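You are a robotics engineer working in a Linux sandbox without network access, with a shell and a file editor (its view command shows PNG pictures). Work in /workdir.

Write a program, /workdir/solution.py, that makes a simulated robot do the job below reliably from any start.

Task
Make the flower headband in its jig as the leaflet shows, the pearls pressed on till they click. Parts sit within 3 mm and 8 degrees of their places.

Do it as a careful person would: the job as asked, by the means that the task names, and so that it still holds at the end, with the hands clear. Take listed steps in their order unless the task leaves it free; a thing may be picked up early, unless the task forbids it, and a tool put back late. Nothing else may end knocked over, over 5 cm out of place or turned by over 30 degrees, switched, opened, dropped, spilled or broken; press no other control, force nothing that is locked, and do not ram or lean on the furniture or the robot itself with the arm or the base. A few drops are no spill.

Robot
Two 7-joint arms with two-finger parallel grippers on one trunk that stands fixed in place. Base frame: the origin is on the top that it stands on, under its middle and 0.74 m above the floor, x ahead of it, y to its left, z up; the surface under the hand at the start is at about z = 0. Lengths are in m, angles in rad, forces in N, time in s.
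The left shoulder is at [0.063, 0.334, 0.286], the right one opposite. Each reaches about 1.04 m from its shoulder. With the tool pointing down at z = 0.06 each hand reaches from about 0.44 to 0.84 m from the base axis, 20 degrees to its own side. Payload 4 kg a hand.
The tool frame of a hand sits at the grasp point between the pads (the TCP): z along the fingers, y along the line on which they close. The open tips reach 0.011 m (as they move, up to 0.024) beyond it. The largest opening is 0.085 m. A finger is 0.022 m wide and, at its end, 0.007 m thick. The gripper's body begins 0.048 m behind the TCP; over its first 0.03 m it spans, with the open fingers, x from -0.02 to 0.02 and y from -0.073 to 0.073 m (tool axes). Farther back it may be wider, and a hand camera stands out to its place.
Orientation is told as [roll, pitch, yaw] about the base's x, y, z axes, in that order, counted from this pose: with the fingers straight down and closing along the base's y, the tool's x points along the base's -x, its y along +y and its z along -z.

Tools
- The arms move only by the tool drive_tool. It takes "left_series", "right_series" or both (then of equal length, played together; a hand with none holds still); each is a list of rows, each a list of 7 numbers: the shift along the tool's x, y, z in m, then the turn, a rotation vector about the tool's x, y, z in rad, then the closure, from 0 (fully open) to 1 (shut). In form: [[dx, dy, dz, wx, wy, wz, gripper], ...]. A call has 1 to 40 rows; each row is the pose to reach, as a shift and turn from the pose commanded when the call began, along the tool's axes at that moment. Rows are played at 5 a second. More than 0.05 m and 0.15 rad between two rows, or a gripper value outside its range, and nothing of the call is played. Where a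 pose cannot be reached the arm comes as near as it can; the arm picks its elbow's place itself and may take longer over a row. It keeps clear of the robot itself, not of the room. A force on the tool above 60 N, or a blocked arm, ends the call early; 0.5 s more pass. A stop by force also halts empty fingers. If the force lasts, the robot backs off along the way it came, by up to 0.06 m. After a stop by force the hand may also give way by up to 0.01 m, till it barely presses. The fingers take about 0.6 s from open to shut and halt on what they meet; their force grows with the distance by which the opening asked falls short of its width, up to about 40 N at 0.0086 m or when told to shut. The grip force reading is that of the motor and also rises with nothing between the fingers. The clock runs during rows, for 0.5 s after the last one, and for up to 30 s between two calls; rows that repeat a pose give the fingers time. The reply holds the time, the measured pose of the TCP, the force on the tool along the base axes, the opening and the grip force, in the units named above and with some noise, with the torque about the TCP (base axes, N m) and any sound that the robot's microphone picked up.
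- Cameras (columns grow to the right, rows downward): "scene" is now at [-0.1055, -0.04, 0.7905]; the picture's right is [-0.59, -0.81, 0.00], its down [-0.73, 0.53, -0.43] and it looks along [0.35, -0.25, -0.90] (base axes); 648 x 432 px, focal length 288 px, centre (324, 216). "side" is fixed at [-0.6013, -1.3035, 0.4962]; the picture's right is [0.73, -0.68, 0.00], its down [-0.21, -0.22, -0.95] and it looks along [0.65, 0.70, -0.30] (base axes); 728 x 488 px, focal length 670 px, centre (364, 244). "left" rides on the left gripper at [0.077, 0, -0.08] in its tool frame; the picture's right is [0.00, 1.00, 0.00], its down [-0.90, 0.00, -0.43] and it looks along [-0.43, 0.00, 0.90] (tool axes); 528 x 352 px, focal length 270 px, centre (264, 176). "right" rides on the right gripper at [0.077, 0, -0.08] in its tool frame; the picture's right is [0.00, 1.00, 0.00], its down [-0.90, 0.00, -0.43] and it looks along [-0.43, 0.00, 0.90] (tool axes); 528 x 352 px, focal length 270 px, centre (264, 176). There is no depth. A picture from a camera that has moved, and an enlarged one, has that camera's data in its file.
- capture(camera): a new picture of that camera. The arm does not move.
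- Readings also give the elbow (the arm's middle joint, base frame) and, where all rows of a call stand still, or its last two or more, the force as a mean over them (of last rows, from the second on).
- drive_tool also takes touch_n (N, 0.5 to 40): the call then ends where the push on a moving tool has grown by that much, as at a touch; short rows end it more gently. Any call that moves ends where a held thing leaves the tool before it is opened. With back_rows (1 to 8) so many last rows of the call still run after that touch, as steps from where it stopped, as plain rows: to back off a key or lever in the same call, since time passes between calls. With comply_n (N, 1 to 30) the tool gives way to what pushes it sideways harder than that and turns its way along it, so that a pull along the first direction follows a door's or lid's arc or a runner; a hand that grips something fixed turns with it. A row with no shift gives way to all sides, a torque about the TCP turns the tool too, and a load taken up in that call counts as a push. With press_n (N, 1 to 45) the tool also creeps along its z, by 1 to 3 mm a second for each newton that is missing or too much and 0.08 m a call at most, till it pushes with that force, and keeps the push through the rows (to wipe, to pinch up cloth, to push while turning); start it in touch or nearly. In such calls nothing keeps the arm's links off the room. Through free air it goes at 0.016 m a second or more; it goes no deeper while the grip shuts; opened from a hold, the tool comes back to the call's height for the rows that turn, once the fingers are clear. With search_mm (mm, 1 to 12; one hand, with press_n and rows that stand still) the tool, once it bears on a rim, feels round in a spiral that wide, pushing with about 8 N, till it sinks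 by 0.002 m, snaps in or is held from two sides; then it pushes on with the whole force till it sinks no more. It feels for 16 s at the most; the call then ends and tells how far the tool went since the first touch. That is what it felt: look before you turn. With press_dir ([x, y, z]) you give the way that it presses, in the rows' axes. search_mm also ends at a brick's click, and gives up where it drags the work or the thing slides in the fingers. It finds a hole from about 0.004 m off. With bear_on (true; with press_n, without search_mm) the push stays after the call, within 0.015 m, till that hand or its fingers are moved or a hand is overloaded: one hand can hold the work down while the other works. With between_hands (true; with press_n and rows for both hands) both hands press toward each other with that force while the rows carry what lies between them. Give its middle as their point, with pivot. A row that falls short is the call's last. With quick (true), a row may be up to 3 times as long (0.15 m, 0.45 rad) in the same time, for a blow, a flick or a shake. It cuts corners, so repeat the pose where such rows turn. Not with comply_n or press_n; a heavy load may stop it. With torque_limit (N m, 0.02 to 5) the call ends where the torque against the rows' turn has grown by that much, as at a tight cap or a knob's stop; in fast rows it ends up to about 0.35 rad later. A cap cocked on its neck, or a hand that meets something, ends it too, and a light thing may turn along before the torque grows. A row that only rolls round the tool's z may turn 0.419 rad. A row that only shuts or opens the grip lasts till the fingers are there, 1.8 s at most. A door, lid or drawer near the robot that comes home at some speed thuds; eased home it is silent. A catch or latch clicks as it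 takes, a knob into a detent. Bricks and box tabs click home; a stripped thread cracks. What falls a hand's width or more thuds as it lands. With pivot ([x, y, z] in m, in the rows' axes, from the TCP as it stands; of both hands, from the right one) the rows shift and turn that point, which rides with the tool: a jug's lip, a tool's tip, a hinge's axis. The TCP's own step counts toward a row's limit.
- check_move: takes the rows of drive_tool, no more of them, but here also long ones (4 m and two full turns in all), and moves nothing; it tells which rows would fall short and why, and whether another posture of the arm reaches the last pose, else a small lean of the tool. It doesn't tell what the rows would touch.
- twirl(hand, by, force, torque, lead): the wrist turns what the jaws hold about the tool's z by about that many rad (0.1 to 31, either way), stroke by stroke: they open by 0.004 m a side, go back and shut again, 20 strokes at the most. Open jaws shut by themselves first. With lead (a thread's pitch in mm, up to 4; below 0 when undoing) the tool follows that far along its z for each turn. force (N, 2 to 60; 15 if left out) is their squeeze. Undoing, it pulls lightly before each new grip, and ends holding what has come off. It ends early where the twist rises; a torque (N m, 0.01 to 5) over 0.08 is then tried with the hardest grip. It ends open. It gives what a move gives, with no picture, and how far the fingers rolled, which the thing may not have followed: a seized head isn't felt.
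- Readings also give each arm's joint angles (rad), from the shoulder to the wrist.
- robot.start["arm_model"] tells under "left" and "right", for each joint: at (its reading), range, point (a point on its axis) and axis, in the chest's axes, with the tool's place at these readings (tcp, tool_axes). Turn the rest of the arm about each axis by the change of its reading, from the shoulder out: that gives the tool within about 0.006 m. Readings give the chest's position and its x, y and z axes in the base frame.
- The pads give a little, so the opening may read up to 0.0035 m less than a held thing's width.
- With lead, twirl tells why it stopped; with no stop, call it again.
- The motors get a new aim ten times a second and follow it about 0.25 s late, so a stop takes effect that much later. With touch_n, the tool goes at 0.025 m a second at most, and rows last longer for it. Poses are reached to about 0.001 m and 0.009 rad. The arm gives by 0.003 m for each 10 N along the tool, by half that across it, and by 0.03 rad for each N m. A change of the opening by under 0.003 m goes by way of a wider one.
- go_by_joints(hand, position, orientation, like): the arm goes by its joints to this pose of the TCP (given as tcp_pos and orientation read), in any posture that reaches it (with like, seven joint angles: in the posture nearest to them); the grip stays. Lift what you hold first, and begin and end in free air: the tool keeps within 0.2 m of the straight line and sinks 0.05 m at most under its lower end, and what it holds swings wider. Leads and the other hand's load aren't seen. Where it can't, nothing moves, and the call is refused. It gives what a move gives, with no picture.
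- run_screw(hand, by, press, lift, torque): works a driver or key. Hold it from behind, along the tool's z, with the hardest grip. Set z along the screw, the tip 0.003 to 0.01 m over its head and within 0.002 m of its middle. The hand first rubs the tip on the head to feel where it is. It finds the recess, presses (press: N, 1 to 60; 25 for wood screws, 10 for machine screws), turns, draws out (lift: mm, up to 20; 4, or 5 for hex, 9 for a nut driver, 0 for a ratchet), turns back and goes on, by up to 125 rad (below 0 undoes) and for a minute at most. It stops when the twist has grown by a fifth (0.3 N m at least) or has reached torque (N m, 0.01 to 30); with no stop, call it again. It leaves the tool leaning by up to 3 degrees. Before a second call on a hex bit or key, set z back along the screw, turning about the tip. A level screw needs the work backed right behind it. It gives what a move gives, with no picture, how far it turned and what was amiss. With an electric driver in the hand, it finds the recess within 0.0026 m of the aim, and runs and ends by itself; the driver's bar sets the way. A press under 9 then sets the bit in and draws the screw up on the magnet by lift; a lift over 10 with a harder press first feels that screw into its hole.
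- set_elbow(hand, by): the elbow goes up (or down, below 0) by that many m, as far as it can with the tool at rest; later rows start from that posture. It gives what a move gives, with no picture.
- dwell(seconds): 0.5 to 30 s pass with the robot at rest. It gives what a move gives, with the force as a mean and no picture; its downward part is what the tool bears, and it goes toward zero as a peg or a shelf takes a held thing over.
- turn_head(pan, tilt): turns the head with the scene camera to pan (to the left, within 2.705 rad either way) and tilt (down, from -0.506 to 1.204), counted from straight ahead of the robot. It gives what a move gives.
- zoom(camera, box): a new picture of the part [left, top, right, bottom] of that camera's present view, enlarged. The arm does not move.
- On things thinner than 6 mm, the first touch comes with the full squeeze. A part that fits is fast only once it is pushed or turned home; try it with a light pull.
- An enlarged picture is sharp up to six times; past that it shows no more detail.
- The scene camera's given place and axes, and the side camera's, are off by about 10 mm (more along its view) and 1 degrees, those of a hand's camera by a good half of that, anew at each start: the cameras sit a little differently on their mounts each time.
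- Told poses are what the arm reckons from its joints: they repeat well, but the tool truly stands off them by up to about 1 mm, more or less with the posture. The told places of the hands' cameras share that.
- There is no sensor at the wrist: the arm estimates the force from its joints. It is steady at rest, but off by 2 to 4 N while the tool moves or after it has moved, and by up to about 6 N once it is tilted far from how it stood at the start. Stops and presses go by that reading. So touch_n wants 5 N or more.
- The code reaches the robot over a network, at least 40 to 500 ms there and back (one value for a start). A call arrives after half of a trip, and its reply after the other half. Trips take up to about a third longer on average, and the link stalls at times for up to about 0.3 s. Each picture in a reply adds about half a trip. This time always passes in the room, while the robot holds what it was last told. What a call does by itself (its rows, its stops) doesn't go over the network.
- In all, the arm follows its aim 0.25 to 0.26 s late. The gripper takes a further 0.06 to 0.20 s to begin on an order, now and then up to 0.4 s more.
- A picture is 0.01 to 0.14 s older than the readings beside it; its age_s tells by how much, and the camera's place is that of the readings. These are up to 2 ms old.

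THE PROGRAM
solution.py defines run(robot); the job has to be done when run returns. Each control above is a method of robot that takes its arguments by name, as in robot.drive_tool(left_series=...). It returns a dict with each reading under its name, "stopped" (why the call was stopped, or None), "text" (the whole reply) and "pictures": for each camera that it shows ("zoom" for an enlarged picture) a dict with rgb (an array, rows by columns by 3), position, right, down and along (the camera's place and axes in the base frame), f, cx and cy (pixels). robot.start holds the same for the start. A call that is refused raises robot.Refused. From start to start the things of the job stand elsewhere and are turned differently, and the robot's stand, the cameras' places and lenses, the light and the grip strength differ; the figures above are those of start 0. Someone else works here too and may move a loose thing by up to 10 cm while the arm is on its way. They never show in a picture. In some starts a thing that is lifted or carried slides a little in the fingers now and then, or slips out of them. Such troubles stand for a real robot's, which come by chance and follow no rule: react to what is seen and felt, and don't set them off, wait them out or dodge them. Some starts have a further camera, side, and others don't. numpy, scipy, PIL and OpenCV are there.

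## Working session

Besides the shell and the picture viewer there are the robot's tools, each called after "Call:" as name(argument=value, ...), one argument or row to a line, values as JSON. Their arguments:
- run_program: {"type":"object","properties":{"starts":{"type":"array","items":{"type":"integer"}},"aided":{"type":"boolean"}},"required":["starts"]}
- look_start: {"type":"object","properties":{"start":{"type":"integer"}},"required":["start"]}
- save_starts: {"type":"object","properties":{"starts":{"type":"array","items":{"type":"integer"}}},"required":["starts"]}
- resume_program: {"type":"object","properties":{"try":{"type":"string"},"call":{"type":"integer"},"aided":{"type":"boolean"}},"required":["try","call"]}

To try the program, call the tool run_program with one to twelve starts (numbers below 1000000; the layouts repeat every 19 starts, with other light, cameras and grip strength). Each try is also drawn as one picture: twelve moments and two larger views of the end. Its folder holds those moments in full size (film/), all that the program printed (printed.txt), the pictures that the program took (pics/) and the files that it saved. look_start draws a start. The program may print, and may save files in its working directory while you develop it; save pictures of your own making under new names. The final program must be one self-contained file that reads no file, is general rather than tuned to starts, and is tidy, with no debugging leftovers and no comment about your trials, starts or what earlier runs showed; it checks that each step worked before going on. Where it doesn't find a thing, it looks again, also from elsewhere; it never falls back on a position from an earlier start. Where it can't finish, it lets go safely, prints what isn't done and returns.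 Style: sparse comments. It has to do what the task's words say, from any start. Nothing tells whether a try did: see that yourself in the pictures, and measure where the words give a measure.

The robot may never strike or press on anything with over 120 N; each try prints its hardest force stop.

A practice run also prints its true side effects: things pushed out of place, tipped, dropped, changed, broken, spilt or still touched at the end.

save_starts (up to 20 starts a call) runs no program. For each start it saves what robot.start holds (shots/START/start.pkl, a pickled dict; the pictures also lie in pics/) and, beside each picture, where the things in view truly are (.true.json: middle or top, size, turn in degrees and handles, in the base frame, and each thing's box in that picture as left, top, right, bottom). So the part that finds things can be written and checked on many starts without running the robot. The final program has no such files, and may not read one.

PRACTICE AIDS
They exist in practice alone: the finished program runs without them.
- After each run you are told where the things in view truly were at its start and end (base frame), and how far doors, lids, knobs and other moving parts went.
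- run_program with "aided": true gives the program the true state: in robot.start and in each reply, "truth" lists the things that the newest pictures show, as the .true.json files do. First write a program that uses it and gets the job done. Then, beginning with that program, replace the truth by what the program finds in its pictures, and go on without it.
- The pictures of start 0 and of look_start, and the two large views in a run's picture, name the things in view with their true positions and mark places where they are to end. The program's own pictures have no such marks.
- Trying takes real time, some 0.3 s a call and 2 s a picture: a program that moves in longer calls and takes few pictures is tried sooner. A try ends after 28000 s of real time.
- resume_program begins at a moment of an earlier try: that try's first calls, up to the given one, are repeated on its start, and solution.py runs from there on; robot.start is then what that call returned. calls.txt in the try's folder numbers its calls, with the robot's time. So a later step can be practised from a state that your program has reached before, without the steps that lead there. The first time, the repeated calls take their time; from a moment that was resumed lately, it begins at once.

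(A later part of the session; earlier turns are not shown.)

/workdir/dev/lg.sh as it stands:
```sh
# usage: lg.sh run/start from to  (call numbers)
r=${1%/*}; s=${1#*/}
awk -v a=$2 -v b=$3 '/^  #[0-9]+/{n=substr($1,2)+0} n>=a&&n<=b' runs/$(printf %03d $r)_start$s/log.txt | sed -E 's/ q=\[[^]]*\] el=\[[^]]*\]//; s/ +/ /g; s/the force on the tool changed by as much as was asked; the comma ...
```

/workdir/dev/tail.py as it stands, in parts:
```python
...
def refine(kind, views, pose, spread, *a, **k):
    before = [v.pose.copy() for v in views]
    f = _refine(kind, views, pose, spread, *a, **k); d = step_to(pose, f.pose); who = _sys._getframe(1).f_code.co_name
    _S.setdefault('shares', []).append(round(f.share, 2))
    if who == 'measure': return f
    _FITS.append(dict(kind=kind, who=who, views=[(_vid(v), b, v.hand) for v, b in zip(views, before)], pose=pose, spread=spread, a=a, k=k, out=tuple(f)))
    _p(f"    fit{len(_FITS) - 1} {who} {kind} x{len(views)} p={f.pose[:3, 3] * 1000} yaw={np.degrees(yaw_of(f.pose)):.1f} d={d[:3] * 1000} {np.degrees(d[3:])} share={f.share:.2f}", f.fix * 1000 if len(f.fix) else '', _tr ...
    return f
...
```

Call:
run_program(
  starts=[19,20,21,22,23,24,25,26,27,28,29,30],
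  aided=true,
)

```text
start 19: the program ran to its end; ended at 942 s after 800 calls; force stops 0; side effects: none; picture: runs/015_start19/film.png
truly, at the start (base frame, m): headband middle [0.228, -0.189, 0.019], turned 165.0 degrees; leaf ring middle [0.179, -0.692, 0.023], turned -118.0 degrees; large petal ring middle [0.087, -0.72, 0.023], turned -118.0 degrees; small petal ring middle [0.211, -0.632, 0.023], turned -118.0 degrees; medium petal ring middle [0.15, -0.6, 0.023], turned -118.0 degrees; small petal ring middle [0.148, -0.752, 0.023], turned -118.0 degrees; medium petal ring middle [0.27, -0.663, 0.023], turned -118.0 degrees; small petal ring middle [0.118, -0.66, 0.023], turned -118.0 degrees; snap pearl middle [0.404, -0.217, 0.027], turned 88.0 degrees; snap pearl middle [0.403, -0.267, 0.027], turned 88.0 degrees; snap pearl middle [0.401, -0.317, 0.027], turned 88.0 degrees; petal board middle [0.177, -0.691, 0.013], turned -118.0 degrees; screw finial middle [0.382, 0.015, 0.03], turned 90.0 degrees; round bead middle [0.382, 0.065, 0.028], turned -90.0 degrees; barrel bead middle [0.334, 0.015, 0.028], turned -90.0 degrees; round bead middle [0.382, 0.115, 0.028], turned -90.0 degrees
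truly, at the end (base frame, m): headband middle [0.293, -0.475, 0.031], turned -91.0 degrees; leaf ring middle [0.348, -0.475, 0.029], turned -91.0 degrees; large petal ring middle [0.348, -0.476, 0.035], turned -31.0 degrees; small petal ring middle [0.348, -0.476, 0.041], turned -90.0 degrees; medium petal ring middle [0.327, -0.421, 0.029], turned -160.0 degrees; small petal ring middle [0.327, -0.422, 0.035], turned -29.0 degrees; medium petal ring middle [0.325, -0.528, 0.029], turned -90.0 degrees; small petal ring middle [0.325, -0.528, 0.035], turned -90.0 degrees; snap pearl middle [0.327, -0.422, 0.045], turned 57.0 degrees; snap pearl middle [0.261, -0.432, 0.02], turned -155.0 degrees; snap pearl middle [0.325, -0.529, 0.045], turned 48.0 degrees
#42 FAULT band jig early
#45 band (jig): it slipped out of the fingers; looking again
#121 FAULT purple left late
#124 purple (left): it slipped out of the fingers; looking again
#215 FAULT yellow right miss
#240 FAULT yellow left down
#243 yellow (left): made-up; looking again
#272 straightened band jig
#321 FAULT pink middle early
#324 pink (middle): it slipped out of the fingers; looking again
#390 FAULT pearl right miss
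#449 FAULT pearl middle late
#452 pearl (middle): it slipped out of the fingers; looking again
#486 pearl (middle): the fingers met something; looking again
#519 pearl (middle): the fingers met something; looking again
#553 pearl (middle): the fingers met something; looking again
#588 pearl (middle): the fingers met something; looking again
#622 pearl (middle): the fingers met something; looking again
#656 pearl (middle): the fingers met something; looking again
#689 pearl (middle): the fingers met something; looking again
#713 straightened band jig
#746 pearl (middle): the fingers met something; looking again
#781 pearl (middle): the fingers met something; looking again
#797 Stopped: the pearl part would not go on. Not done: pearl (middle)
#800 SCORE ban 0.6/0/-1/0; blu 0.8/0/0/0; pur 1.2/0/2/0; gre 0.6/0/-1/0; yel 0.8/0/0/0; yel 1.3/0/1/0; pin 1.3/0/-1/0; whi 1.3/0/0/0; pea 1.0/0/0/0; pea 1.3/0/0/0; pea 56.7/-6/0/0
#800 END todo=1 real=1412s cpu=89s

start 20: the program ran to its end; ended at 820 s after 579 calls; force stops 0; side effects: none; picture: runs/015_start20/film.png
truly, at the start (base frame, m): headband middle [0.192, 0.153, 0.019], turned 77.0 degrees; leaf ring middle [0.284, -0.327, 0.023], turned -97.0 degrees; large petal ring middle [0.207, -0.386, 0.023], turned -97.0 degrees; small petal ring middle [0.293, -0.26, 0.023], turned -97.0 degrees; medium petal ring middle [0.225, -0.251, 0.023], turned -97.0 degrees; small petal ring middle [0.276, -0.395, 0.023], turned -97.0 degrees; medium petal ring middle [0.359, -0.268, 0.023], turned -97.0 degrees; small petal ring middle [0.216, -0.319, 0.023], turned -97.0 degrees; snap pearl middle [0.39, 0.101, 0.027], turned 100.0 degrees; snap pearl middle [0.399, 0.052, 0.027], turned 100.0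 degrees; leaflet middle [0.549, -0.103, 0.133], turned -87.0 degrees; pearl board middle [0.39, 0.101, 0.012], turned -80.0 degrees; petal board middle [0.281, -0.327, 0.013], turned -97.0 degrees
truly, at the end (base frame, m): headband middle [0.292, -0.075, 0.031], turned -91.0 degrees; leaf ring middle [0.347, -0.075, 0.029], turned -91.0 degrees; large petal ring middle [0.347, -0.075, 0.035], turned -150.0 degrees; small petal ring middle [0.347, -0.075, 0.041], turned 136.0 degrees; medium petal ring middle [0.326, -0.021, 0.029], turned -91.0 degrees; small petal ring middle [0.326, -0.021, 0.035], turned -91.0 degrees; medium petal ring middle [0.324, -0.129, 0.029], turned 52.0 degrees; small petal ring middle [0.325, -0.128, 0.035], turned -90.0 degrees; snap pearl middle [0.347, -0.075, 0.051], turned 71.0 degrees; snap pearl middle [0.326, -0.022, 0.045], turned 115.0 degrees; snap pearl middle [0.325, -0.129, 0.045], turned 116.0 degrees
#94 FAULT blue right late
#97 blue (right): it slipped out of the fingers; looking again
#146 FAULT purple left down
#149 purple (left): made-up; looking again
#172 straightened band jig
#215 FAULT green middle early
#218 green (middle): it slipped out of the fingers; looking again
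#304 yellow (left): no way to its post; looking again
#361 FAULT pink middle way
#364 pink (middle): it slipped out of the fingers; looking again
#416 FAULT white middle late
#419 white (middle): it slipped out of the fingers; looking again
#524 FAULT pearl middle miss
#559 straightened band jig
#579 SCORE ban 2.4/0/-1/0; blu 3.9/0/-2/0; pur 1.8/0/-1/0; gre 2.4/0/-1/0; yel 2.9/0/-0/0; yel 1.8/0/-1/0; pin 2.4/0/-0/180; whi 2.4/0/1/180; pea 3.0/0/0/0; pea 1.9/0/0/0; pea 2.4/0/0/0
#579 END todo=0 real=1224s cpu=55s

start 21: the program ran to its end; ended at 802 s after 717 calls; force stops 0; side effects: none; picture: runs/015_start21/film.png
truly, at the start (base frame, m): headband middle [0.204, -0.163, 0.019], turned -158.0 degrees; leaf ring middle [0.193, -0.685, 0.023], turned -120.0 degrees; large petal ring middle [0.099, -0.71, 0.023], turned -120.0 degrees; small petal ring middle [0.227, -0.626, 0.023], turned -120.0 degrees; medium petal ring middle [0.167, -0.592, 0.023], turned -120.0 degrees; small petal ring middle [0.159, -0.744, 0.023], turned -120.0 degrees; medium petal ring middle [0.285, -0.66, 0.023], turned -120.0 degrees; small petal ring middle [0.133, -0.651, 0.023], turned -120.0 degrees; snap pearl middle [0.497, -0.204, 0.027], turned 62.0 degrees; snap pearl middle [0.473, -0.248, 0.027], turned 62.0 degrees; snap pearl middle [0.45, -0.292, 0.027], turned 62.0 degrees; petal board middle [0.19, -0.684, 0.013], turned -120.0 degrees; screw finial middle [0.382, 0.015, 0.03], turned 90.0 degrees; round bead middle [0.382, 0.065, 0.028], turned -90.0 degrees; barrel bead middle [0.334, 0.015, 0.028], turned -90.0 degrees; round bead middle [0.382, 0.115, 0.028], turned -90.0 degrees
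truly, at the end (base frame, m): headband middle [0.292, -0.475, 0.031], turned -90.0 degrees; leaf ring middle [0.347, -0.474, 0.029], turned -134.0 degrees; large petal ring middle [0.347, -0.474, 0.035], turned -91.0 degrees; small petal ring middle [0.347, -0.474, 0.041], turned 44.0 degrees; medium petal ring middle [0.325, -0.421, 0.029], turned -90.0 degrees; small petal ring middle [0.326, -0.528, 0.035], turned -89.0 degrees; medium petal ring middle [0.326, -0.528, 0.029], turned -90.0 degrees; small petal ring middle [0.325, -0.421, 0.035], turned -30.0 degrees; snap pearl middle [0.497, -0.204, 0.027], turned 62.0 degrees; snap pearl middle [0.332, -0.504, 0.035], turned -3.0 degrees; snap pearl middle [0.45, -0.292, 0.027], turned 62.0 degrees
#43 FAULT band jig way
#46 band (jig): it slipped out of the fingers; looking again
#149 FAULT green middle late
#152 green (middle): it slipped out of the fingers; looking again
#225 FAULT yellow left way
#228 yellow (left): it slipped out of the fingers; looking again
#275 FAULT pink middle miss
#300 FAULT white middle late
#303 white (middle): it slipped out of the fingers; looking again
#328 straightened band jig
#395 FAULT pearl right late
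#398 pearl (right): it slipped out of the fingers; looking again
#431 pearl (right): the fingers met something; looking again
#462 pearl (right): the fingers met something; looking again
#493 pearl (right): the fingers met something; looking again
#524 pearl (right): the fingers met something; looking again
#556 pearl (right): the fingers met something; looking again
#577 straightened blue right
#607 pearl (right): the fingers met something; looking again
#638 pearl (right): the fingers met something; looking again
#669 pearl (right): the fingers met something; looking again
#700 pearl (right): the fingers met something; looking again
#714 Stopped: the pearl part would not go on. Not done: pearl (right), pearl (left), pearl (middle)
#717 SCORE ban 0.6/-0/-0/0; blu 0.4/-0/-0/0; pur 0.5/-0/-0/0; gre 0.3/-0/1/0; yel 0.4/-0/1/0; yel 0.5/-0/-0/0; pin 0.3/-0/-1/0; whi 0.3/-0/-1/0; pea 24.6/-10/0/66; pea 83.4/-10/0/66; pea 33.4/-16/0/66
#717 END todo=3 real=1277s cpu=90s

start 22: the program ran to its end; ended at 696 s after 517 calls; force stops 0; side effects: none; picture: runs/015_start22/film.png
truly, at the start (base frame, m): headband middle [0.206, 0.189, 0.019], turned -152.0 degrees; leaf ring middle [0.312, -0.352, 0.023], turned -119.0 degrees; large petal ring middle [0.219, -0.378, 0.023], turned -119.0 degrees; small petal ring middle [0.345, -0.293, 0.023], turned -119.0 degrees; medium petal ring middle [0.285, -0.259, 0.023], turned -119.0 degrees; small petal ring middle [0.279, -0.412, 0.023], turned -119.0 degrees; medium petal ring middle [0.404, -0.325, 0.023], turned -119.0 degrees; small petal ring middle [0.252, -0.319, 0.023], turned -119.0 degrees; snap pearl middle [0.41, 0.208, 0.027], turned 91.0 degrees; snap pearl middle [0.411, 0.158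, 0.027], turned 91.0 degrees; snap pearl middle [0.412, 0.108, 0.027], turned 91.0 degrees; leaflet middle [0.593, -0.003, 0.133], turned -80.0 degrees; pearl board middle [0.411, 0.158, 0.012], turned -89.0 degrees; petal board middle [0.309, -0.351, 0.013], turned -119.0 degrees; screw finial middle [0.382, 0.415, 0.03], turned 90.0 degrees; barrel bead middle [0.334, 0.415, 0.028], turned -90.0 degrees
truly, at the end (base frame, m): headband middle [0.292, -0.074, 0.031], turned -90.0 degrees; leaf ring middle [0.347, -0.074, 0.029], turned -134.0 degrees; large petal ring middle [0.348, -0.074, 0.035], turned -90.0 degrees; small petal ring middle [0.348, -0.074, 0.041], turned -90.0 degrees; medium petal ring middle [0.326, -0.021, 0.029], turned -90.0 degrees; small petal ring middle [0.326, -0.021, 0.035], turned -90.0 degrees; medium petal ring middle [0.326, -0.127, 0.029], turned -91.0 degrees; small petal ring middle [0.326, -0.127, 0.035], turned -91.0 degrees; snap pearl middle [0.347, -0.074, 0.051], turned 6.0 degrees; snap pearl middle [0.326, -0.021, 0.045], turned 106.0 degrees; snap pearl middle [0.326, -0.128, 0.045], turned 77.0 degrees
#147 FAULT green middle miss
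#172 FAULT yellow right early
#175 yellow (right): it slipped out of the fingers; looking again
#287 FAULT white middle miss
#312 FAULT pearl right miss
#345 FAULT pearl left early
#348 pearl (left): it slipped out of the fingers; looking again
#429 FAULT pearl middle early
#432 pearl (middle): it slipped out of the fingers; looking again
#517 SCORE ban 1.3/0/-0/0; blu 2.0/0/-1/0; pur 1.5/0/-0/0; gre 1.2/0/1/0; yel 2.0/0/-1/0; yel 1.5/0/-0/0; pin 2.0/0/-0/0; whi 2.0/0/-0/0; pea 1.4/0/0/0; pea 1.5/0/0/0; pea 1.2/0/0/0
#517 END todo=0 real=1086s cpu=49s

start 23: the program ran to its end; ended at 799 s after 815 calls; force stops 0; side effects: none; picture: runs/015_start23/film.png
truly, at the start (base frame, m): headband middle [0.196, 0.304, 0.019], turned -1.0 degrees; leaf ring middle [0.312, -0.243, 0.023], turned -107.0 degrees; large petal ring middle [0.226, -0.287, 0.023], turned -107.0 degrees; small petal ring middle [0.332, -0.178, 0.023], turned -107.0 degrees; medium petal ring middle [0.266, -0.157, 0.023], turned -107.0 degrees; small petal ring middle [0.292, -0.308, 0.023], turned -107.0 degrees; medium petal ring middle [0.396, -0.198, 0.023], turned -107.0 degrees; small petal ring middle [0.246, -0.222, 0.023], turned -107.0 degrees; snap pearl middle [0.373, 0.237, 0.027], turned 104.0 degrees; snap pearl middle [0.385, 0.189, 0.027], turned 104.0 degrees; snap pearl middle [0.398, 0.141, 0.027], turned 104.0 degrees; leaflet middle [0.584, 0.058, 0.133], turned -93.0 degrees; pearl board middle [0.385, 0.189, 0.012], turned -76.0 degrees; petal board middle [0.309, -0.242, 0.013], turned -107.0 degrees; screw finial middle [0.382, 0.515, 0.03], turned 90.0 degrees; barrel bead middle [0.334, 0.515, 0.028], turned -90.0 degrees
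truly, at the end (base frame, m): headband middle [0.292, 0.025, 0.031], turned -89.0 degrees; leaf ring middle [0.347, 0.026, 0.029], turned -44.0 degrees; large petal ring middle [0.347, 0.026, 0.035], turned -90.0 degrees; small petal ring middle [0.347, 0.025, 0.041], turned -89.0 degrees; medium petal ring middle [0.325, 0.079, 0.029], turned -89.0 degrees; small petal ring middle [0.325, 0.079, 0.035], turned -89.0 degrees; medium petal ring middle [0.326, -0.028, 0.029], turned -90.0 degrees; small petal ring middle [0.326, -0.029, 0.035], turned -89.0 degrees; snap pearl middle [0.326, -0.028, 0.045], turned 76.0 degrees; snap pearl middle [0.325, 0.079, 0.045], turned 106.0 degrees; snap pearl middle [0.234, -0.008, 0.019], turned 122.0 degrees
#200 FAULT yellow left down
#203 yellow (left): made-up; looking again
#258 FAULT pink middle early
#261 pink (middle): it slipped out of the fingers; looking again
#333 FAULT pearl right down
#336 pearl (right): made-up; looking again
#401 FAULT pearl left down
#404 pearl (left): made-up; looking again
#470 FAULT pearl middle late
#473 pearl (middle): it slipped out of the fingers; looking again
#507 pearl (middle): the fingers met something; looking again
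#540 pearl (middle): the fingers met something; looking again
#573 pearl (middle): the fingers met something; looking again
#606 pearl (middle): the fingers met something; looking again
#639 pearl (middle): the fingers met something; looking again
#672 pearl (middle): the fingers met something; looking again
#697 straightened band jig
#729 pearl (middle): the fingers met something; looking again
#762 pearl (middle): the fingers met something; looking again
#795 pearl (middle): the fingers met something; looking again
#811 Stopped: the pearl part would not go on. Not done: pearl (middle)
#815 SCORE ban 0.9/-0/1/0; blu 0.5/-0/-0/0; pur 0.3/-0/1/0; gre 0.3/-0/1/0; yel 1.3/-0/1/0; yel 0.3/-0/1/0; pin 0.3/-0/-0/0; whi 0.7/-0/1/0; pea 0.5/-0/0/0; pea 0.3/-0/0/0; pea 57.6/-6/0/0
#815 END todo=1 real=1330s cpu=104s

start 24: the program ran to its end; ended at 475 s after 363 calls; force stops 0; side effects: none; picture: runs/015_start24/film.png
truly, at the start (base frame, m): headband middle [0.235, 0.299, 0.019], turned -4.0 degrees; leaf ring middle [0.159, -0.142, 0.023], turned -87.0 degrees; large petal ring middle [0.093, -0.213, 0.023], turned -87.0 degrees; small petal ring middle [0.156, -0.074, 0.023], turned -87.0 degrees; medium petal ring middle [0.087, -0.077, 0.023], turned -87.0 degrees; small petal ring middle [0.162, -0.21, 0.023], turned -87.0 degrees; medium petal ring middle [0.223, -0.071, 0.023], turned -87.0 degrees; small petal ring middle [0.09, -0.145, 0.023], turned -87.0 degrees; snap pearl middle [0.36, 0.332, 0.027], turned 90.0 degrees; snap pearl middle [0.36, 0.282, 0.027], turned 90.0 degrees; snap pearl middle [0.36, 0.232, 0.027], turned 90.0 degrees; leaflet middle [0.54, 0.073, 0.133], turned -87.0 degrees; leaflet middle [0.563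, 0.83, 0.133], turned -90.0 degrees; pearl board middle [0.36, 0.282, 0.012], turned -90.0 degrees; bead board middle [0.26, 0.615, 0.013], turned -90.0 degrees; petal board middle [0.156, -0.142, 0.013], turned -87.0 degrees
truly, at the end (base frame, m): headband middle [0.241, 0.075, 0.031], turned -91.0 degrees; leaf ring middle [0.296, 0.074, 0.029], turned -46.0 degrees; large petal ring middle [0.21, 0.075, 0.015], turned -90.0 degrees; small petal ring middle [0.156, -0.074, 0.023], turned -87.0 degrees; medium petal ring middle [0.275, 0.128, 0.029], turned -19.0 degrees; small petal ring middle [0.275, 0.128, 0.035], turned -31.0 degrees; medium petal ring middle [0.274, 0.021, 0.029], turned -91.0 degrees; small petal ring middle [0.274, 0.021, 0.035], turned -30.0 degrees; snap pearl middle [0.36, 0.332, 0.027], turned 90.0 degrees; snap pearl middle [0.36, 0.282, 0.027], turned 90.0 degrees; snap pearl middle [0.36, 0.232, 0.027], turned 90.0 degrees; screw finial middle [0.188, 0.615, 0.03], turned 90.0 degrees; round bead middle [0.188, 0.565, 0.028], turned -90.0 degrees; round bead middle [0.188, 0.665, 0.028], turned -90.0 degrees
#70 FAULT band jig early
#73 band (jig): it slipped out of the fingers; looking again
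#144 FAULT purple left early
#147 purple (left): it slipped out of the fingers; looking again
#160 purple (left): the fingers met something; looking again
#276 FAULT pink middle down
#279 pink (middle): made-up; looking again
#360 Stopped: no pink part was found. Not done: pink (middle), white (middle), pearl (right), pearl (left), pearl (middle)
#363 SCORE ban 1.2/-0/-1/0; blu 1.7/-0/-1/0; pur 1.7/-0/-1/0; gre 2.0/-0/-1/0; yel 1.7/-0/0/0; yel 1.7/-0/-1/0; pin 85.6/-20/0/0; whi 56.0/-6/14/0; pea 226.5/-18/0/0; pea 133.5/-18/0/0; pea 168.8/-24/0/0
#363 END todo=5 real=768s cpu=34s

start 25: the program ran to its end; ended at 377 s after 310 calls; force stops 0; side effects: none; picture: runs/015_start25/film.png
truly, at the start (base frame, m): headband middle [0.031, -0.169, 0.019], turned -139.0 degrees; leaf ring middle [0.388, -0.39, 0.023], turned -40.0 degrees; large petal ring middle [0.396, -0.486, 0.023], turned -40.0 degrees; small petal ring middle [0.336, -0.346, 0.023], turned -40.0 degrees; medium petal ring middle [0.292, -0.399, 0.023], turned -40.0 degrees; small petal ring middle [0.44, -0.433, 0.023], turned -40.0 degrees; medium petal ring middle [0.379, -0.295, 0.023], turned -40.0 degrees; small petal ring middle [0.344, -0.443, 0.023], turned -40.0 degrees; snap pearl middle [0.053, 0.149, 0.027], turned 148.0 degrees; snap pearl middle [0.096, 0.123, 0.027], turned 148.0 degrees; snap pearl middle [0.138, 0.096, 0.027], turned 148.0 degrees; leaflet middle [0.393, 0.151, 0.133], turned -54.0 degrees; petal board middle [0.386, -0.392, 0.013], turned -40.0 degrees
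truly, at the end (base frame, m): headband middle [0.26, -0.13, 0.031], turned -45.0 degrees; leaf ring middle [0.298, -0.091, 0.029], turned 45.0 degrees; large petal ring middle [0.396, -0.486, 0.023], turned -40.0 degrees; small petal ring middle [0.336, -0.346, 0.023], turned -40.0 degrees; medium petal ring middle [0.245, -0.068, 0.029], turned 28.0 degrees; small petal ring middle [0.321, -0.144, 0.035], turned 15.0 degrees; medium petal ring middle [0.321, -0.143, 0.029], turned -44.0 degrees; small petal ring middle [0.304, -0.205, 0.025], turned -145.0 degrees; snap pearl middle [0.053, 0.149, 0.027], turned 148.0 degrees; snap pearl middle [0.096, 0.123, 0.027], turned 148.0 degrees; snap pearl middle [0.138, 0.096, 0.027], turned 148.0 degrees; leaflet middle [0.393, 0.151, 0.133], turned -54.0 degrees; pearl board middle [0.096, 0.123, 0.012], turned -32.0 degrees
#90 FAULT blue right early
#93 blue (right): it slipped out of the fingers; looking again
#192 FAULT yellow right late
#195 yellow (right): it slipped out of the fingers; looking again
#305 Stopped: no yellow part was found. Not done: yellow (left), pink (middle), white (middle), pearl (right), pearl (left), pearl (middle)
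#310 SCORE ban 1.6/0/-0/0; blu 0.9/0/1/0; pur 0.7/0/1/0; gre 1.0/0/-0/0; yel 1.2/0/-0/0; yel 108.2/0/-0/0; pin 408.0/-12/5/0; whi 58.8/-6/15/0; pea 300.6/-18/0/0; pea 195.2/-18/0/0; pea 245.1/-24/0/0
#310 END todo=6 real=671s cpu=33s

start 26: the program ran to its end; ended at 496 s after 432 calls; force stops 0; side effects: none; picture: runs/015_start26/film.png
truly, at the start (base frame, m): headband middle [0.214, 0.283, 0.019], turned 155.0 degrees; leaf ring middle [0.278, -0.249, 0.023], turned -82.0 degrees; large petal ring middle [0.219, -0.326, 0.023], turned -82.0 degrees; small petal ring middle [0.269, -0.181, 0.023], turned -82.0 degrees; medium petal ring middle [0.2, -0.191, 0.023], turned -82.0 degrees; small petal ring middle [0.287, -0.316, 0.023], turned -82.0 degrees; medium petal ring middle [0.335, -0.172, 0.023], turned -82.0 degrees; small petal ring middle [0.209, -0.258, 0.023], turned -82.0 degrees; snap pearl middle [0.384, 0.349, 0.027], turned 99.0 degrees; snap pearl middle [0.391, 0.3, 0.027], turned 99.0 degrees; snap pearl middle [0.399, 0.25, 0.027], turned 99.0 degrees; pearl board middle [0.391, 0.3, 0.012], turned -81.0 degrees; leaflet middle [0.57, 0.017, 0.133], turned -80.0 degrees; petal board middle [0.275, -0.249, 0.013], turned -82.0 degrees; screw finial middle [0.382, 0.515, 0.03], turned 90.0 degrees; round bead middle [0.382, 0.565, 0.028], turned -90.0 degrees
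truly, at the end (base frame, m): headband middle [0.292, 0.025, 0.031], turned -90.0 degrees; leaf ring middle [0.347, 0.025, 0.029], turned -134.0 degrees; large petal ring middle [0.347, 0.025, 0.035], turned -30.0 degrees; small petal ring middle [0.347, 0.025, 0.041], turned -45.0 degrees; medium petal ring middle [0.326, 0.078, 0.029], turned -18.0 degrees; small petal ring middle [0.326, 0.078, 0.035], turned -30.0 degrees; medium petal ring middle [0.325, -0.028, 0.029], turned -90.0 degrees; small petal ring middle [0.326, -0.028, 0.035], turned -31.0 degrees; snap pearl middle [0.326, 0.079, 0.045], turned 56.0 degrees; snap pearl middle [0.347, 0.025, 0.051], turned 54.0 degrees; snap pearl middle [0.326, -0.028, 0.045], turned 54.0 degrees
#72 FAULT band jig late
#75 band (jig): it slipped out of the fingers; looking again
#116 FAULT blue right down
#119 blue (right): made-up; looking again
#171 FAULT purple left down
#174 purple (left): made-up; looking again
#432 SCORE ban 0.9/-0/-0/0; blu 1.0/-0/-0/0; pur 1.3/-0/-0/0; gre 0.9/-0/1/0; yel 0.3/-0/-1/0; yel 1.3/-0/-0/0; pin 0.9/-0/-0/0; whi 0.9/-0/-0/0; pea 0.3/-0/0/0; pea 0.4/-0/0/0; pea 0.9/-0/0/0
#432 END todo=0 real=880s cpu=40s

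start 27: the program ran to its end; ended at 640 s after 476 calls; force stops 0; side effects: none; picture: runs/015_start27/film.png
truly, at the start (base frame, m): headband middle [0.19, -0.104, 0.019], turned 43.0 degrees; leaf ring middle [0.238, -0.635, 0.023], turned -115.0 degrees; large petal ring middle [0.147, -0.668, 0.023], turned -115.0 degrees; small petal ring middle [0.267, -0.574, 0.023], turned -115.0 degrees; medium petal ring middle [0.204, -0.545, 0.023], turned -115.0 degrees; small petal ring middle [0.21, -0.697, 0.023], turned -115.0 degrees; medium petal ring middle [0.328, -0.602, 0.023], turned -115.0 degrees; small petal ring middle [0.176, -0.606, 0.023], turned -115.0 degrees; snap pearl middle [0.432, -0.095, 0.027], turned 96.0 degrees; snap pearl middle [0.437, -0.144, 0.027], turned 96.0 degrees; snap pearl middle [0.442, -0.194, 0.027], turned 96.0 degrees; pearl board middle [0.437, -0.144, 0.012], turned -84.0 degrees; screw finial middle [0.382, 0.115, 0.03], turned 90.0 degrees; barrel bead middle [0.334, 0.115, 0.028], turned -90.0 degrees; spacer bead middle [0.286, 0.115, 0.024], turned -90.0 degrees; round bead middle [0.382, 0.165, 0.028], turned -90.0 degrees
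truly, at the end (base frame, m): headband middle [0.292, -0.375, 0.031], turned -90.0 degrees; leaf ring middle [0.347, -0.374, 0.029], turned 179.0 degrees; large petal ring middle [0.147, -0.668, 0.023], turned -115.0 degrees; small petal ring middle [0.267, -0.574, 0.023], turned -115.0 degrees; medium petal ring middle [0.325, -0.321, 0.029], turned -18.0 degrees; small petal ring middle [0.325, -0.428, 0.035], turned -91.0 degrees; medium petal ring middle [0.325, -0.428, 0.029], turned -90.0 degrees; small petal ring middle [0.33, -0.283, 0.025], turned 19.0 degrees; snap pearl middle [0.432, -0.095, 0.027], turned 96.0 degrees; snap pearl middle [0.437, -0.144, 0.027], turned 96.0 degrees; snap pearl middle [0.442, -0.194, 0.027], turned 96.0 degrees
#67 FAULT band jig late
#71 band (jig): it slipped out of the fingers; looking again
#118 FAULT blue right early
#121 blue (right): it slipped out of the fingers; looking again
#187 FAULT green middle way
#190 green (middle): it slipped out of the fingers; looking again
#218 green (middle): the fingers did not get it; looking again
#245 green (middle): the fingers did not get it; looking again
#275 green (middle): it slipped out of the fingers; looking again
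#303 green (middle): the fingers did not get it; looking again
#375 FAULT yellow left late
#378 yellow (left): it slipped out of the fingers; looking again
#403 straightened band jig
#472 Stopped: no yellow part was found. Not done: yellow (left), pink (middle), white (middle), pearl (right), pearl (left), pearl (middle)
#476 SCORE ban 1.4/-0/-0/0; blu 2.0/-0/-0/0; pur 1.8/-0/-0/0; gre 1.7/-0/-1/0; yel 2.0/-0/-1/0; yel 38.7/-10/-11/90; pin 355.6/-12/-25/0; whi 58.0/-6/-1/0; pea 261.2/-18/0/0; pea 171.9/-18/0/0; pea 203.7/-24/0/0
#476 END todo=6 real=965s cpu=68s

start 28: the program ran to its end; ended at 833 s after 786 calls; force stops 0; side effects: none; picture: runs/015_start28/film.png
truly, at the start (base frame, m): headband middle [0.133, 0.145, 0.019], turned -18.0 degrees; leaf ring middle [0.299, -0.363, 0.023], turned -95.0 degrees; large petal ring middle [0.224, -0.424, 0.023], turned -95.0 degrees; small petal ring middle [0.305, -0.295, 0.023], turned -95.0 degrees; medium petal ring middle [0.236, -0.289, 0.023], turned -95.0 degrees; small petal ring middle [0.293, -0.431, 0.023], turned -95.0 degrees; medium petal ring middle [0.372, -0.301, 0.023], turned -95.0 degrees; small petal ring middle [0.23, -0.357, 0.023], turned -95.0 degrees; snap pearl middle [0.372, 0.198, 0.027], turned 91.0 degrees; snap pearl middle [0.373, 0.148, 0.027], turned 91.0 degrees; snap pearl middle [0.373, 0.098, 0.027], turned 91.0 degrees; leaflet middle [0.572, -0.146, 0.133], turned -101.0 degrees; petal board middle [0.296, -0.363, 0.013], turned -95.0 degrees; pearl board middle [0.373, 0.148, 0.012], turned -89.0 degrees
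truly, at the end (base frame, m): headband middle [0.291, -0.076, 0.031], turned -90.0 degrees; leaf ring middle [0.347, -0.076, 0.029], turned -90.0 degrees; large petal ring middle [0.346, -0.076, 0.035], turned -28.0 degrees; small petal ring middle [0.346, -0.075, 0.041], turned 44.0 degrees; medium petal ring middle [0.325, -0.022, 0.029], turned -92.0 degrees; small petal ring middle [0.325, -0.022, 0.035], turned -30.0 degrees; medium petal ring middle [0.325, -0.128, 0.029], turned -90.0 degrees; small petal ring middle [0.325, -0.129, 0.035], turned -90.0 degrees; snap pearl middle [0.296, 0.0, 0.02], turned -87.0 degrees; snap pearl middle [0.325, -0.129, 0.045], turned 61.0 degrees; snap pearl middle [0.377, 0.101, 0.027], turned 91.0 degrees
#67 FAULT band jig early
#70 band (jig): it slipped out of the fingers; looking again
#141 FAULT purple left down
#144 purple (left): made-up; looking again
#271 FAULT pink middle miss
#296 FAULT white middle late
#299 white (middle): it slipped out of the fingers; looking again
#324 straightened band jig
#361 white (middle): the fingers met something; looking again
#385 white (middle): the fingers met something; looking again
#409 white (middle): the fingers met something; looking again
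#487 FAULT pearl left early
#490 pearl (left): it slipped out of the fingers; looking again
#509 pearl (left): the fingers met something; looking again
#527 pearl (left): the fingers met something; looking again
#550 pearl (left): it slipped out of the fingers; looking again
#583 pearl (left): the fingers met something; looking again
#608 straightened yellow left
#639 pearl (left): the fingers met something; looking again
#671 pearl (left): the fingers met something; looking again
#703 pearl (left): the fingers met something; looking again
#735 pearl (left): the fingers met something; looking again
#767 pearl (left): the fingers met something; looking again
#782 Stopped: the pearl part would not go on. Not done: pearl (left), pearl (middle)
#786 SCORE ban 0.8/-0/0/0; blu 1.1/-0/0/0; pur 0.3/-0/-2/0; gre 0.5/-0/0/0; yel 0.2/-0/0/0; yel 0.3/-0/0/0; pin 0.7/-0/2/0; whi 1.0/-0/-1/180; pea 0.2/-0/0/0; pea 36.7/-25/0/96; pea 57.5/-6/0/0
#786 END todo=2 real=1301s cpu=96s

start 29: the program ran to its end; ended at 497 s after 357 calls; force stops 0; side effects: none; picture: runs/015_start29/film.png
truly, at the start (base frame, m): headband middle [0.173, 0.173, 0.019], turned -176.0 degrees; leaf ring middle [0.315, -0.465, 0.023], turned -122.0 degrees; large petal ring middle [0.221, -0.486, 0.023], turned -122.0 degrees; small petal ring middle [0.351, -0.407, 0.023], turned -122.0 degrees; medium petal ring middle [0.292, -0.371, 0.023], turned -122.0 degrees; small petal ring middle [0.279, -0.523, 0.023], turned -122.0 degrees; medium petal ring middle [0.408, -0.442, 0.023], turned -122.0 degrees; small petal ring middle [0.256, -0.429, 0.023], turned -122.0 degrees; snap pearl middle [0.394, 0.011, 0.027], turned 101.0 degrees; snap pearl middle [0.403,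 -0.038, 0.027], turned 101.0 degrees; snap pearl middle [0.413, -0.087, 0.027], turned 101.0 degrees; leaflet middle [0.599, -0.232, 0.133], turned -96.0 degrees; petal board middle [0.313, -0.463, 0.013], turned -122.0 degrees; pearl board middle [0.403, -0.038, 0.012], turned -79.0 degrees
truly, at the end (base frame, m): headband middle [0.292, -0.175, 0.031], turned -89.0 degrees; leaf ring middle [0.347, -0.174, 0.029], turned -44.0 degrees; large petal ring middle [0.346, -0.174, 0.035], turned -29.0 degrees; small petal ring middle [0.346, -0.174, 0.041], turned -89.0 degrees; medium petal ring middle [0.324, -0.121, 0.029], turned -88.0 degrees; small petal ring middle [0.324, -0.121, 0.035], turned -30.0 degrees; medium petal ring middle [0.326, -0.228, 0.029], turned -87.0 degrees; small petal ring middle [0.326, -0.228, 0.035], turned -89.0 degrees; snap pearl middle [0.324, -0.121, 0.045], turned 86.0 degrees; snap pearl middle [0.325, -0.228, 0.045], turned 87.0 degrees; snap pearl middle [0.347, -0.174, 0.051], turned 101.0 degrees
#59 band (jig): it no longer lies where it did; looking again
#124 FAULT purple left miss
#357 SCORE ban 1.1/0/0/0; blu 0.9/0/2/0; pur 1.2/0/1/0; gre 0.6/0/0/0; yel 0.9/0/0/0; yel 1.2/0/-1/0; pin 1.2/0/0/0; whi 1.2/0/0/0; pea 1.4/0/0/0; pea 1.2/0/0/0; pea 0.6/0/0/0
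#357 END todo=0 real=837s cpu=35s

start 30: the program ran to its end; ended at 742 s after 567 calls; force stops 0; side effects: none; picture: runs/015_start30/film.png
truly, at the start (base frame, m): headband middle [0.249, 0.43, 0.019], turned -56.0 degrees; leaf ring middle [0.196, -0.134, 0.023], turned -72.0 degrees; large petal ring middle [0.152, -0.22, 0.023], turned -72.0 degrees; small petal ring middle [0.175, -0.069, 0.023], turned -72.0 degrees; medium petal ring middle [0.11, -0.091, 0.023], turned -72.0 degrees; small petal ring middle [0.218, -0.198, 0.023], turned -72.0 degrees; medium petal ring middle [0.239, -0.048, 0.023], turned -72.0 degrees; small petal ring middle [0.131, -0.155, 0.023], turned -72.0 degrees; snap pearl middle [0.395, 0.447, 0.027], turned 98.0 degrees; snap pearl middle [0.402, 0.397, 0.027], turned 98.0 degrees; snap pearl middle [0.409, 0.348, 0.027], turned 98.0 degrees; screw finial middle [0.382, 0.615, 0.03], turned 90.0 degrees; barrel bead middle [0.334, 0.615, 0.028], turned -90.0 degrees; round bead middle [0.382, 0.665, 0.028], turned -90.0 degrees; leaflet middle [0.556, 0.076, 0.133], turned -87.0 degrees; spacer bead middle [0.334, 0.665, 0.024], turned -90.0 degrees
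truly, at the end (base frame, m): headband middle [0.292, 0.124, 0.031], turned -90.0 degrees; leaf ring middle [0.347, 0.124, 0.029], turned -45.0 degrees; large petal ring middle [0.347, 0.124, 0.035], turned -30.0 degrees; small petal ring middle [0.347, 0.124, 0.041], turned -44.0 degrees; medium petal ring middle [0.326, 0.178, 0.029], turned -19.0 degrees; small petal ring middle [0.326, 0.178, 0.035], turned -30.0 degrees; medium petal ring middle [0.326, 0.071, 0.029], turned -18.0 degrees; small petal ring middle [0.325, 0.071, 0.035], turned -30.0 degrees; snap pearl middle [0.326, 0.178, 0.045], turned 39.0 degrees; snap pearl middle [0.339, 0.364, 0.007], turned 126.0 degrees; snap pearl middle [0.325, 0.071, 0.045], turned 52.0 degrees
#140 FAULT green middle down
#143 green (middle): made-up; looking again
#271 FAULT white middle late
#274 white (middle): it slipped out of the fingers; looking again
#327 FAULT pearl right way
#330 pearl (right): it slipped out of the fingers; looking again
#564 Stopped: no pearl part was found. Not done: pearl (middle)
#567 SCORE ban 1.9/0/0/0; blu 1.5/0/0/0; pur 1.5/0/-1/0; gre 1.9/0/0/0; yel 1.5/0/0/0; yel 1.5/0/0/0; pin 1.9/0/0/0; whi 1.9/0/1/0; pea 1.5/0/0/0; pea 1.5/0/0/0; pea 56.2/-6/0/0
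#567 END todo=1 real=1118s cpu=60s
```

```bash
cd /workdir; export OMP_NUM_THREADS=1; sh dev/lg.sh 15/19 466 490 250 | grep -E 'fit|!!|plan|touch_n|pic' | grep -v straighten; echo; sh dev/lg.sh 15/19 490 800 170 | grep -E 'plan|touch_n'; echo;  sh dev/lg.sh 15/23 490 815 170 | grep -E 'plan|touch_n|grasp pearl'
```

```text
 #466 pic 118 right observe
 fit213 observe pink p=[ 346.42 -475.03 35. ] yaw=-150.7 tilt=0.0 d=[ 0.96 -0.35 0. ] [0 0 -0.6] shares=[np.float64(1.0), np.float64(1.0), np.float64(1.0)] | truth d=[ 0.42 -0.03 0 ] yaw=-31.0 tilt=0
 #467 pic 119 right observe
 fit214 observe white p=[ 347.34 -475.1 41. ] yaw=89.4 tilt=0.0 d=[-0.24 0.08 0 ] [ 0. 0. -0.51] shares=[np.float64(0.98), np.float64(0.98), np.float64(0.98)] | truth d=[ 0.34 -0.1 0 ] yaw=-90.0 tilt=0
 #468 pic 120 right observe
 fit215 observe pearl p=[ 324.97 -528.18 45. ] yaw=-45.1 tilt=0.0 d=[-0.66 -0.45 0. ] [0 0 -0.] shares=[np.float64(0.96), np.float64(0.96), np.float64(1.0)] | truth d=[ 0.97 -0.18 0 ] yaw=48.0 tilt=0
 #469 pic 121 right observe
 fit216 observe pearl p=[ 325.72 -421.4 45. ] yaw=-30.1 tilt=0.0 d=[-0.1 -0.12 0. ] [0 0 -0.] shares=[np.float64(0.93), np.float64(0.93), np.float64(0.97)] | truth d=[ 0.72 -0.4 0 ] yaw=57.0 tilt=0
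 #472 pic 122 right inspect
 #473 pic 123 right inspect
 fit217 inspect pearl NONE p=[ 258.44 -430.69 20. ] yaw=0.0 tilt=0.0 d=[0. 0. 0.] [0. 0. 0.] shares=[np.float64(0.31), np.float64(0.31), np.float64(0.31), np.float64(0.31)] | truth d=[-2.56 1.31 0. ] yaw=-155.0 tilt=96
 fit218 as_ball pearl x1 p=[ 262.63 -432.76 21.2 ] yaw=0.0 d=[ 4.18 -2.07 1.2 ] [0 0. 0.] share=1.00 | truth d=[ 1.63 -0.76 1.2 ] yaw=-155.0 tilt=96
 fit219 as_ball ball x1 p=[ 265.6 -434.48 26.69] yaw=0.0 d=[ 2.97 -1.73 5.49] [0 0 0.] share=1.00 | truth d=[ 4.6 -2.48 6.69] yaw=-155.0 tilt=96
 #476 pic 124 right side_views
 #479 pic 125 right side_views
 fit220 as_ball pearl x1 p=[ 262.02 -432.42 19.57] yaw=-0.0 d=[-3.58 2.06 -7.12] [ 0. 0. -0.] share=0.90 | truth d=[ 1.02 -0.42 -0.43] yaw=-155.0 tilt=96
 fit221 as_ball ball x1 p=[ 264.06 -433.2 24.22] yaw=0.0 d=[ 2.05 -0.78 4.65] [0 0 0.] share=0.92 | truth d=[ 3.06 -1.2 4.22] yaw=-155.0 tilt=96
 fit222 as_ball pearl x1 p=[ 262.54 -432.68 20.68] yaw=0.0 d=[-3.05 1.8 -6.01] [0 0. -0.] share=1.00 | truth d=[ 1.54 -0.68 0.68] yaw=-155.0 tilt=96
 fit223 as_ball ball x1 p=[ 264.21 -434.32 25.05] yaw=0.0 d=[ 1.67 -1.63 4.38] [ 0. 0. -0.] share=1.00 | truth d=[ 3.21 -2.32 5.05] yaw=-155.0 tilt=96
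 fit224 study_pearl pearl x1 p=[ 263.07 -433.27 21.41] yaw=-55.0 d=[ 2.91 -0.86 -3. ] [0 0. -0.] share=1.00 | truth d=[ 2.07 -1.27 1.41] yaw=-155.0 tilt=96
 fit225 study_pearl pearl x1 p=[ 262.29 -432.87 19.35] yaw=-55.0 d=[ 4.45 -1.26 -4.57] [0 0 0.] share=1.00 | truth d=[ 1.29 -0.87 -0.65] yaw=-155.0 tilt=96
 fit226 study_pearl pearl x1 p=[ 262.89 -433.15 20.71] yaw=-55.0 d=[ 3.46 -0.93 -3.48] [ 0. 0 -0.] share=1.00 | truth d=[ 1.89 -1.15 0.71] yaw=-155.0 tilt=96
 fit227 study_pearl pearl x3 p=[ 262.94 -433.2 20.97] yaw=-55.0 d=[ 3.26 -0.92 -3.3 ] [ 0. 0 0.] share=1.00 | truth d=[ 1.94 -1.2 0.97] yaw=-155.0 tilt=96
 plan right lean=6 hold=[ 2.58 1.49 19.47] w=0.016 twist=2->5
 #483 pic 126 right grasp
 fit228 grasp pearl p=[ 263.06 -433.21 20.81] yaw=-55.0 tilt=65.0 d=[0.18 0.08 0. ] [0 0. -0.] shares=[np.float64(1.0), np.float64(1.0), np.float64(1.0)] | truth d=[ 2.06 -1.21 0.81] yaw=-155.0 tilt=96
 #486 t=625.2 r n=6 p=[ 260.6 -432.4 49.4] w=28.9 F=[0.2, -2.5, -1.1] {'touch_n': 8} stopped in row 5 (right hand): the force on the tool changed by as much as was asked; the commanded pose now lies on the row's line, as far along as the tool got 
!! pearl (middle): the fingers met something; looking again
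 #490 pic 127 right observe
 fit229 observe band p=[ 269.62 -474.39 12. ] yaw=-0.3 tilt=0.0 d=[-0.8 0.39 0 ] [0 0. -0.19] shares=[np.float64(0.68), np.float64(0.69), np.float64(0.68)] | truth d=[ 0.62 0.61 0 ] yaw=-90.0 tilt=0

 plan right lean=6 hold=[ 0.77 2.88 19.47] w=0.016 twist=37->5
 #519 t=654.8 r n=6 p=[ 259. -434.4 49.8] w=27.5 F=[-1.0, -2.6, 2.8] {'touch_n': 8} stopped in row 5 (right hand): the force on the tool changed by as much as was asked; 
 plan right lean=6 hold=[ 2.98 0. 19.47] w=0.016 twist=-25->-8
 #553 t=692.2 r n=6 p=[ 260.5 -430.6 48.9] w=27.5 F=[0.2, -0.9, -0.4] {'touch_n': 8} stopped in row 5 (right hand): the force on the tool changed by as much as was asked;
 plan right lean=12 hold=[-0.71 0.41 20.2 ] w=0.016 twist=-55->-44
 #588 t=729.6 r n=6 p=[ 261.8 -431.2 47.6] w=28.6 F=[1.3, -2.3, 1.9] {'touch_n': 8} stopped in row 5 (right hand): the force on the tool changed by as much as was asked; 
 plan right lean=18 hold=[-0.73 1.26 20.65] w=0.016 twist=60->-40
 #622 t=762.8 r n=6 p=[ 263.2 -432. 50.3] w=27.2 F=[0.2, -3.1, -1.6] {'touch_n': 8} stopped in row 4 (right hand): the force on the tool changed by as much as was asked; 
 plan right lean=6 hold=[ 2.58 1.49 19.47] w=0.016 twist=2->5
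 #656 t=799.8 r n=6 p=[ 259.5 -431.9 49.2] w=27.5 F=[-0.1, -0.8, -0.2] {'touch_n': 8} stopped in row 5 (right hand): the force on the tool changed by as much as was asked
 plan right lean=6 hold=[ 0.77 2.88 19.47] w=0.016 twist=37->5
 #689 t=829.1 r n=6 p=[ 259.9 -435. 49.1] w=28.6 F=[-0.7, -3.0, -2.3] {'touch_n': 8} stopped in row 4 (right hand): the force on the tool changed by as much as was asked;
 plan right lean=0 hold=[ -2.15 -61.46 25.92] w=0.005 twist=44->43
 #703 t=842.7 r n=6 p=[ 268. -536.2 37.6] w=19.0 F=[0.2, -2.0, -1.4] {'touch_n': 8} 
 #705 t=845.6 r n=2 p=[ 267.9 -536.4 37.6] w=4.8 F=[0.6, -1.3, -0.7] {'touch_n': 12} 
 plan right lean=6 hold=[ 2.98 0. 19.47] w=0.016 twist=-25->-8
 #746 t=888.1 r n=6 p=[ 261. -431. 48.7] w=27.5 F=[0.1, 0.2, 0.0] {'touch_n': 8} stopped in row 5 (right hand): the force on the tool changed by as much as was asked; the
 plan right lean=12 hold=[-0.71 0.41 20.2 ] w=0.016 twist=-55->-44
 #781 t=925.1 r n=6 p=[ 261.4 -431.6 48. ] w=28.9 F=[0.7, -1.2, 1.0] {'touch_n': 8} stopped in row 5 (right hand): the force on the tool changed by as much as was asked; 

 plan left lean=0 hold=[ 0. 0. 18.45] w=0.016 twist=48->47
 fit268 grasp pearl p=[234.21 -7.8 19. ] yaw=-0.0 tilt=0.0 d=[0.34 0.05 0. ] [ 0. 0. -0.] shares=[np.float64(1.0), np.float64(1.0), np.float64(1.0)] | truth d=[0.21 0.2 0
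 #507 t=578.3 l n=6 p=[234.6 -9. 49.7] w=28.0 F=[-0.1, 1.9, 0.4] {'touch_n': 8} stopped in row 4 (left hand): the force on the tool changed by as much as was asked; the c
 plan left lean=0 hold=[ 0. 0. 18.45] w=0.016 twist=18->17
 fit293 grasp pearl p=[234.17 -8.26 19. ] yaw=-0.0 tilt=0.0 d=[ 0.38 -0.52 0. ] [ 0. 0. -0.] shares=[np.float64(1.0), np.float64(1.0), np.float64(1.0)] | truth d=[ 0.17 -
 #540 t=600.2 l n=6 p=[234.8 -9.1 49.4] w=27.5 F=[0.2, 2.0, 3.1] {'touch_n': 8} stopped in row 4 (left hand): the force on the tool changed by as much as was asked; the c
 plan left lean=0 hold=[ 0. 0. 18.45] w=0.016 twist=-12->-13
 fit318 grasp pearl p=[233.83 -8.59 19. ] yaw=0.0 tilt=0.0 d=[ 0.07 -0.83 0 ] [ 0. 0 0.] shares=[np.float64(0.99), np.float64(0.99), np.float64(0.99)] | truth d=[-0.17 -0
 #573 t=623.5 l n=6 p=[234.7 -9.5 48.8] w=28.0 F=[-1.4, 1.8, 0.9] {'touch_n': 8} stopped in row 4 (left hand): the force on the tool changed by as much as was asked; the 
 plan left lean=0 hold=[ 0. 0. 18.45] w=0.016 twist=-42->-43
 fit343 grasp pearl p=[233.52 -8.44 19. ] yaw=-0.0 tilt=0.0 d=[-0.39 -0.59 0 ] [ 0. 0. -0.] shares=[np.float64(0.94), np.float64(0.94), np.float64(0.93)] | truth d=[-0.48
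 #606 t=646.2 l n=6 p=[234.6 -8.8 46.7] w=27.5 F=[0.4, -1.8, 0.7] {'touch_n': 8} stopped in row 5 (left hand): the force on the tool changed by as much as was asked; the 
 plan left lean=0 hold=[ 0. 0. 18.45] w=0.016 twist=-72->-73
 fit368 grasp pearl p=[233.1 -8. 19. ] yaw=-0.0 tilt=0.0 d=[-0.62 -0.28 0 ] [ 0. 0 -0.] shares=[np.float64(0.89), np.float64(0.89), np.float64(0.89)] | truth d=[-0.9 0 0 
 #639 t=669.0 l n=6 p=[234.2 -8.7 49.4] w=28.5 F=[0.1, 1.3, 2.3] {'touch_n': 8} stopped in row 4 (left hand): the force on the tool changed by as much as was asked; the c
 plan left lean=0 hold=[ 0. 0. 18.45] w=0.016 twist=-102->-103
 fit393 grasp pearl p=[233.08 -7.96 19. ] yaw=-0.0 tilt=0.0 d=[-0.59 0.01 0 ] [0 0 -0.] shares=[np.float64(0.9), np.float64(0.9), np.float64(0.89)] | truth d=[-0.92 0.04 
 #672 t=692.1 l n=6 p=[233.6 -9.1 49.5] w=27.5 F=[-1.1, 0.5, -1.1] {'touch_n': 8} stopped in row 4 (left hand): the force on the tool changed by as much as was asked; the
 plan left lean=0 hold=[ 9.62 60.74 25.92] w=0.005 twist=39->39
 #687 t=708.7 l n=6 p=[278.7 85.5 38. ] w=19.5 F=[0.5, 1.6, 0.9] {'touch_n': 8} 
 #689 t=711.6 l n=3 p=[280.2 85.4 38. ] w=4.7 F=[-1.0, 0.9, -0.5] {'touch_n': 12} 
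 plan left lean=0 hold=[ 0. 0. 18.45] w=0.016 twist=18->17
 fit427 grasp pearl p=[234.08 -8.14 19. ] yaw=-0.0 tilt=0.0 d=[ 0.34 -0.3 0 ] [ 0. 0. -0.] shares=[np.float64(1.0), np.float64(1.0), np.float64(1.0)] | truth d=[ 0.08 -0.
 #729 t=738.4 l n=6 p=[234.3 -9.1 48.7] w=28.5 F=[-0.6, 1.6, 1.5] {'touch_n': 8} stopped in row 4 (left hand): the force on the tool changed by as much as was asked; the 
 plan left lean=0 hold=[ 0. 0. 18.45] w=0.016 twist=48->47
 fit452 grasp pearl p=[234.29 -7.96 19. ] yaw=-0.0 tilt=0.0 d=[ 0.51 -0.19 0 ] [ 0. 0. -0.] shares=[np.float64(0.99), np.float64(0.99), np.float64(0.99)] | truth d=[ 0.29
 #762 t=761.6 l n=6 p=[234.3 -8.6 49.5] w=28.0 F=[-2.0, -0.4, 1.0] {'touch_n': 8} stopped in row 4 (left hand): the force on the tool changed by as much as was asked; the
 plan left lean=0 hold=[ 0. 0. 18.45] w=0.016 twist=-12->-13
 fit477 grasp pearl p=[233.94 -8.39 19. ] yaw=0.0 tilt=0.0 d=[ 0.26 -0.6 0 ] [ 0. 0 0.] shares=[np.float64(0.94), np.float64(0.94), np.float64(0.93)] | truth d=[-0.06 -0.
 #795 t=783.6 l n=6 p=[234.1 -9.1 46.5] w=28.5 F=[0.3, 1.1, -0.3] {'touch_n': 8} stopped in row 5 (left hand): the force on the tool changed by as much as was asked; the 
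```

```bash
cd /workdir && export OMP_NUM_THREADS=1; sed -i 's/append(round(f.share, 2))/append(round(float(f.share), 2))/' dev/tail.py; for r in 15/21:700:714 15/23:790:797 15/28:760:770 15/24:279:300 15/25:280:310 15/27:440:476 15/30:540:567 15/28:505:512; do IFS=: read a b c <<< "$r"; echo $a; sh dev/lg.sh $a $b $c 100 | grep -E ' pic ' | awk '{printf "%s:%s:%s ", $3,$4,$5}'; echo; done
```

```text
15/21
252:right:observe 253:right:observe 254:right:observe 255:right:observe 256:right:observe 257:right:observe 258:right:observe 259:right:observe 260:right:observe 261:right:observe 262:right:observe 
15/23
291:left:grasp 
15/28
268:left:side_views 269:left:grasp 
15/24
60:left:thread 61:left:observe 62:left:observe 63:left:observe 64:left:observe 65:left:observe 66:left:observe 67:left:observe 68:left:observe 69:left:observe 70:left:inspect 
15/25
71:right:wider_looks 72:scene:<module> 
15/27
130:left:wider_looks 131:right:wider_looks 132:right:inspect 133:right:wider_looks 134:right:wider_looks 135:right:wider_looks 136:left:wider_looks 137:scene:<module> 
15/30
132:right:wider_looks 133:left:inspect 134:left:inspect 135:left:inspect 136:left:inspect 137:left:inspect 138:left:inspect 139:left:wider_looks 140:left:inspect 141:left:wider_looks 142:scene:<module> 
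15/28
145:left:grasp 
```

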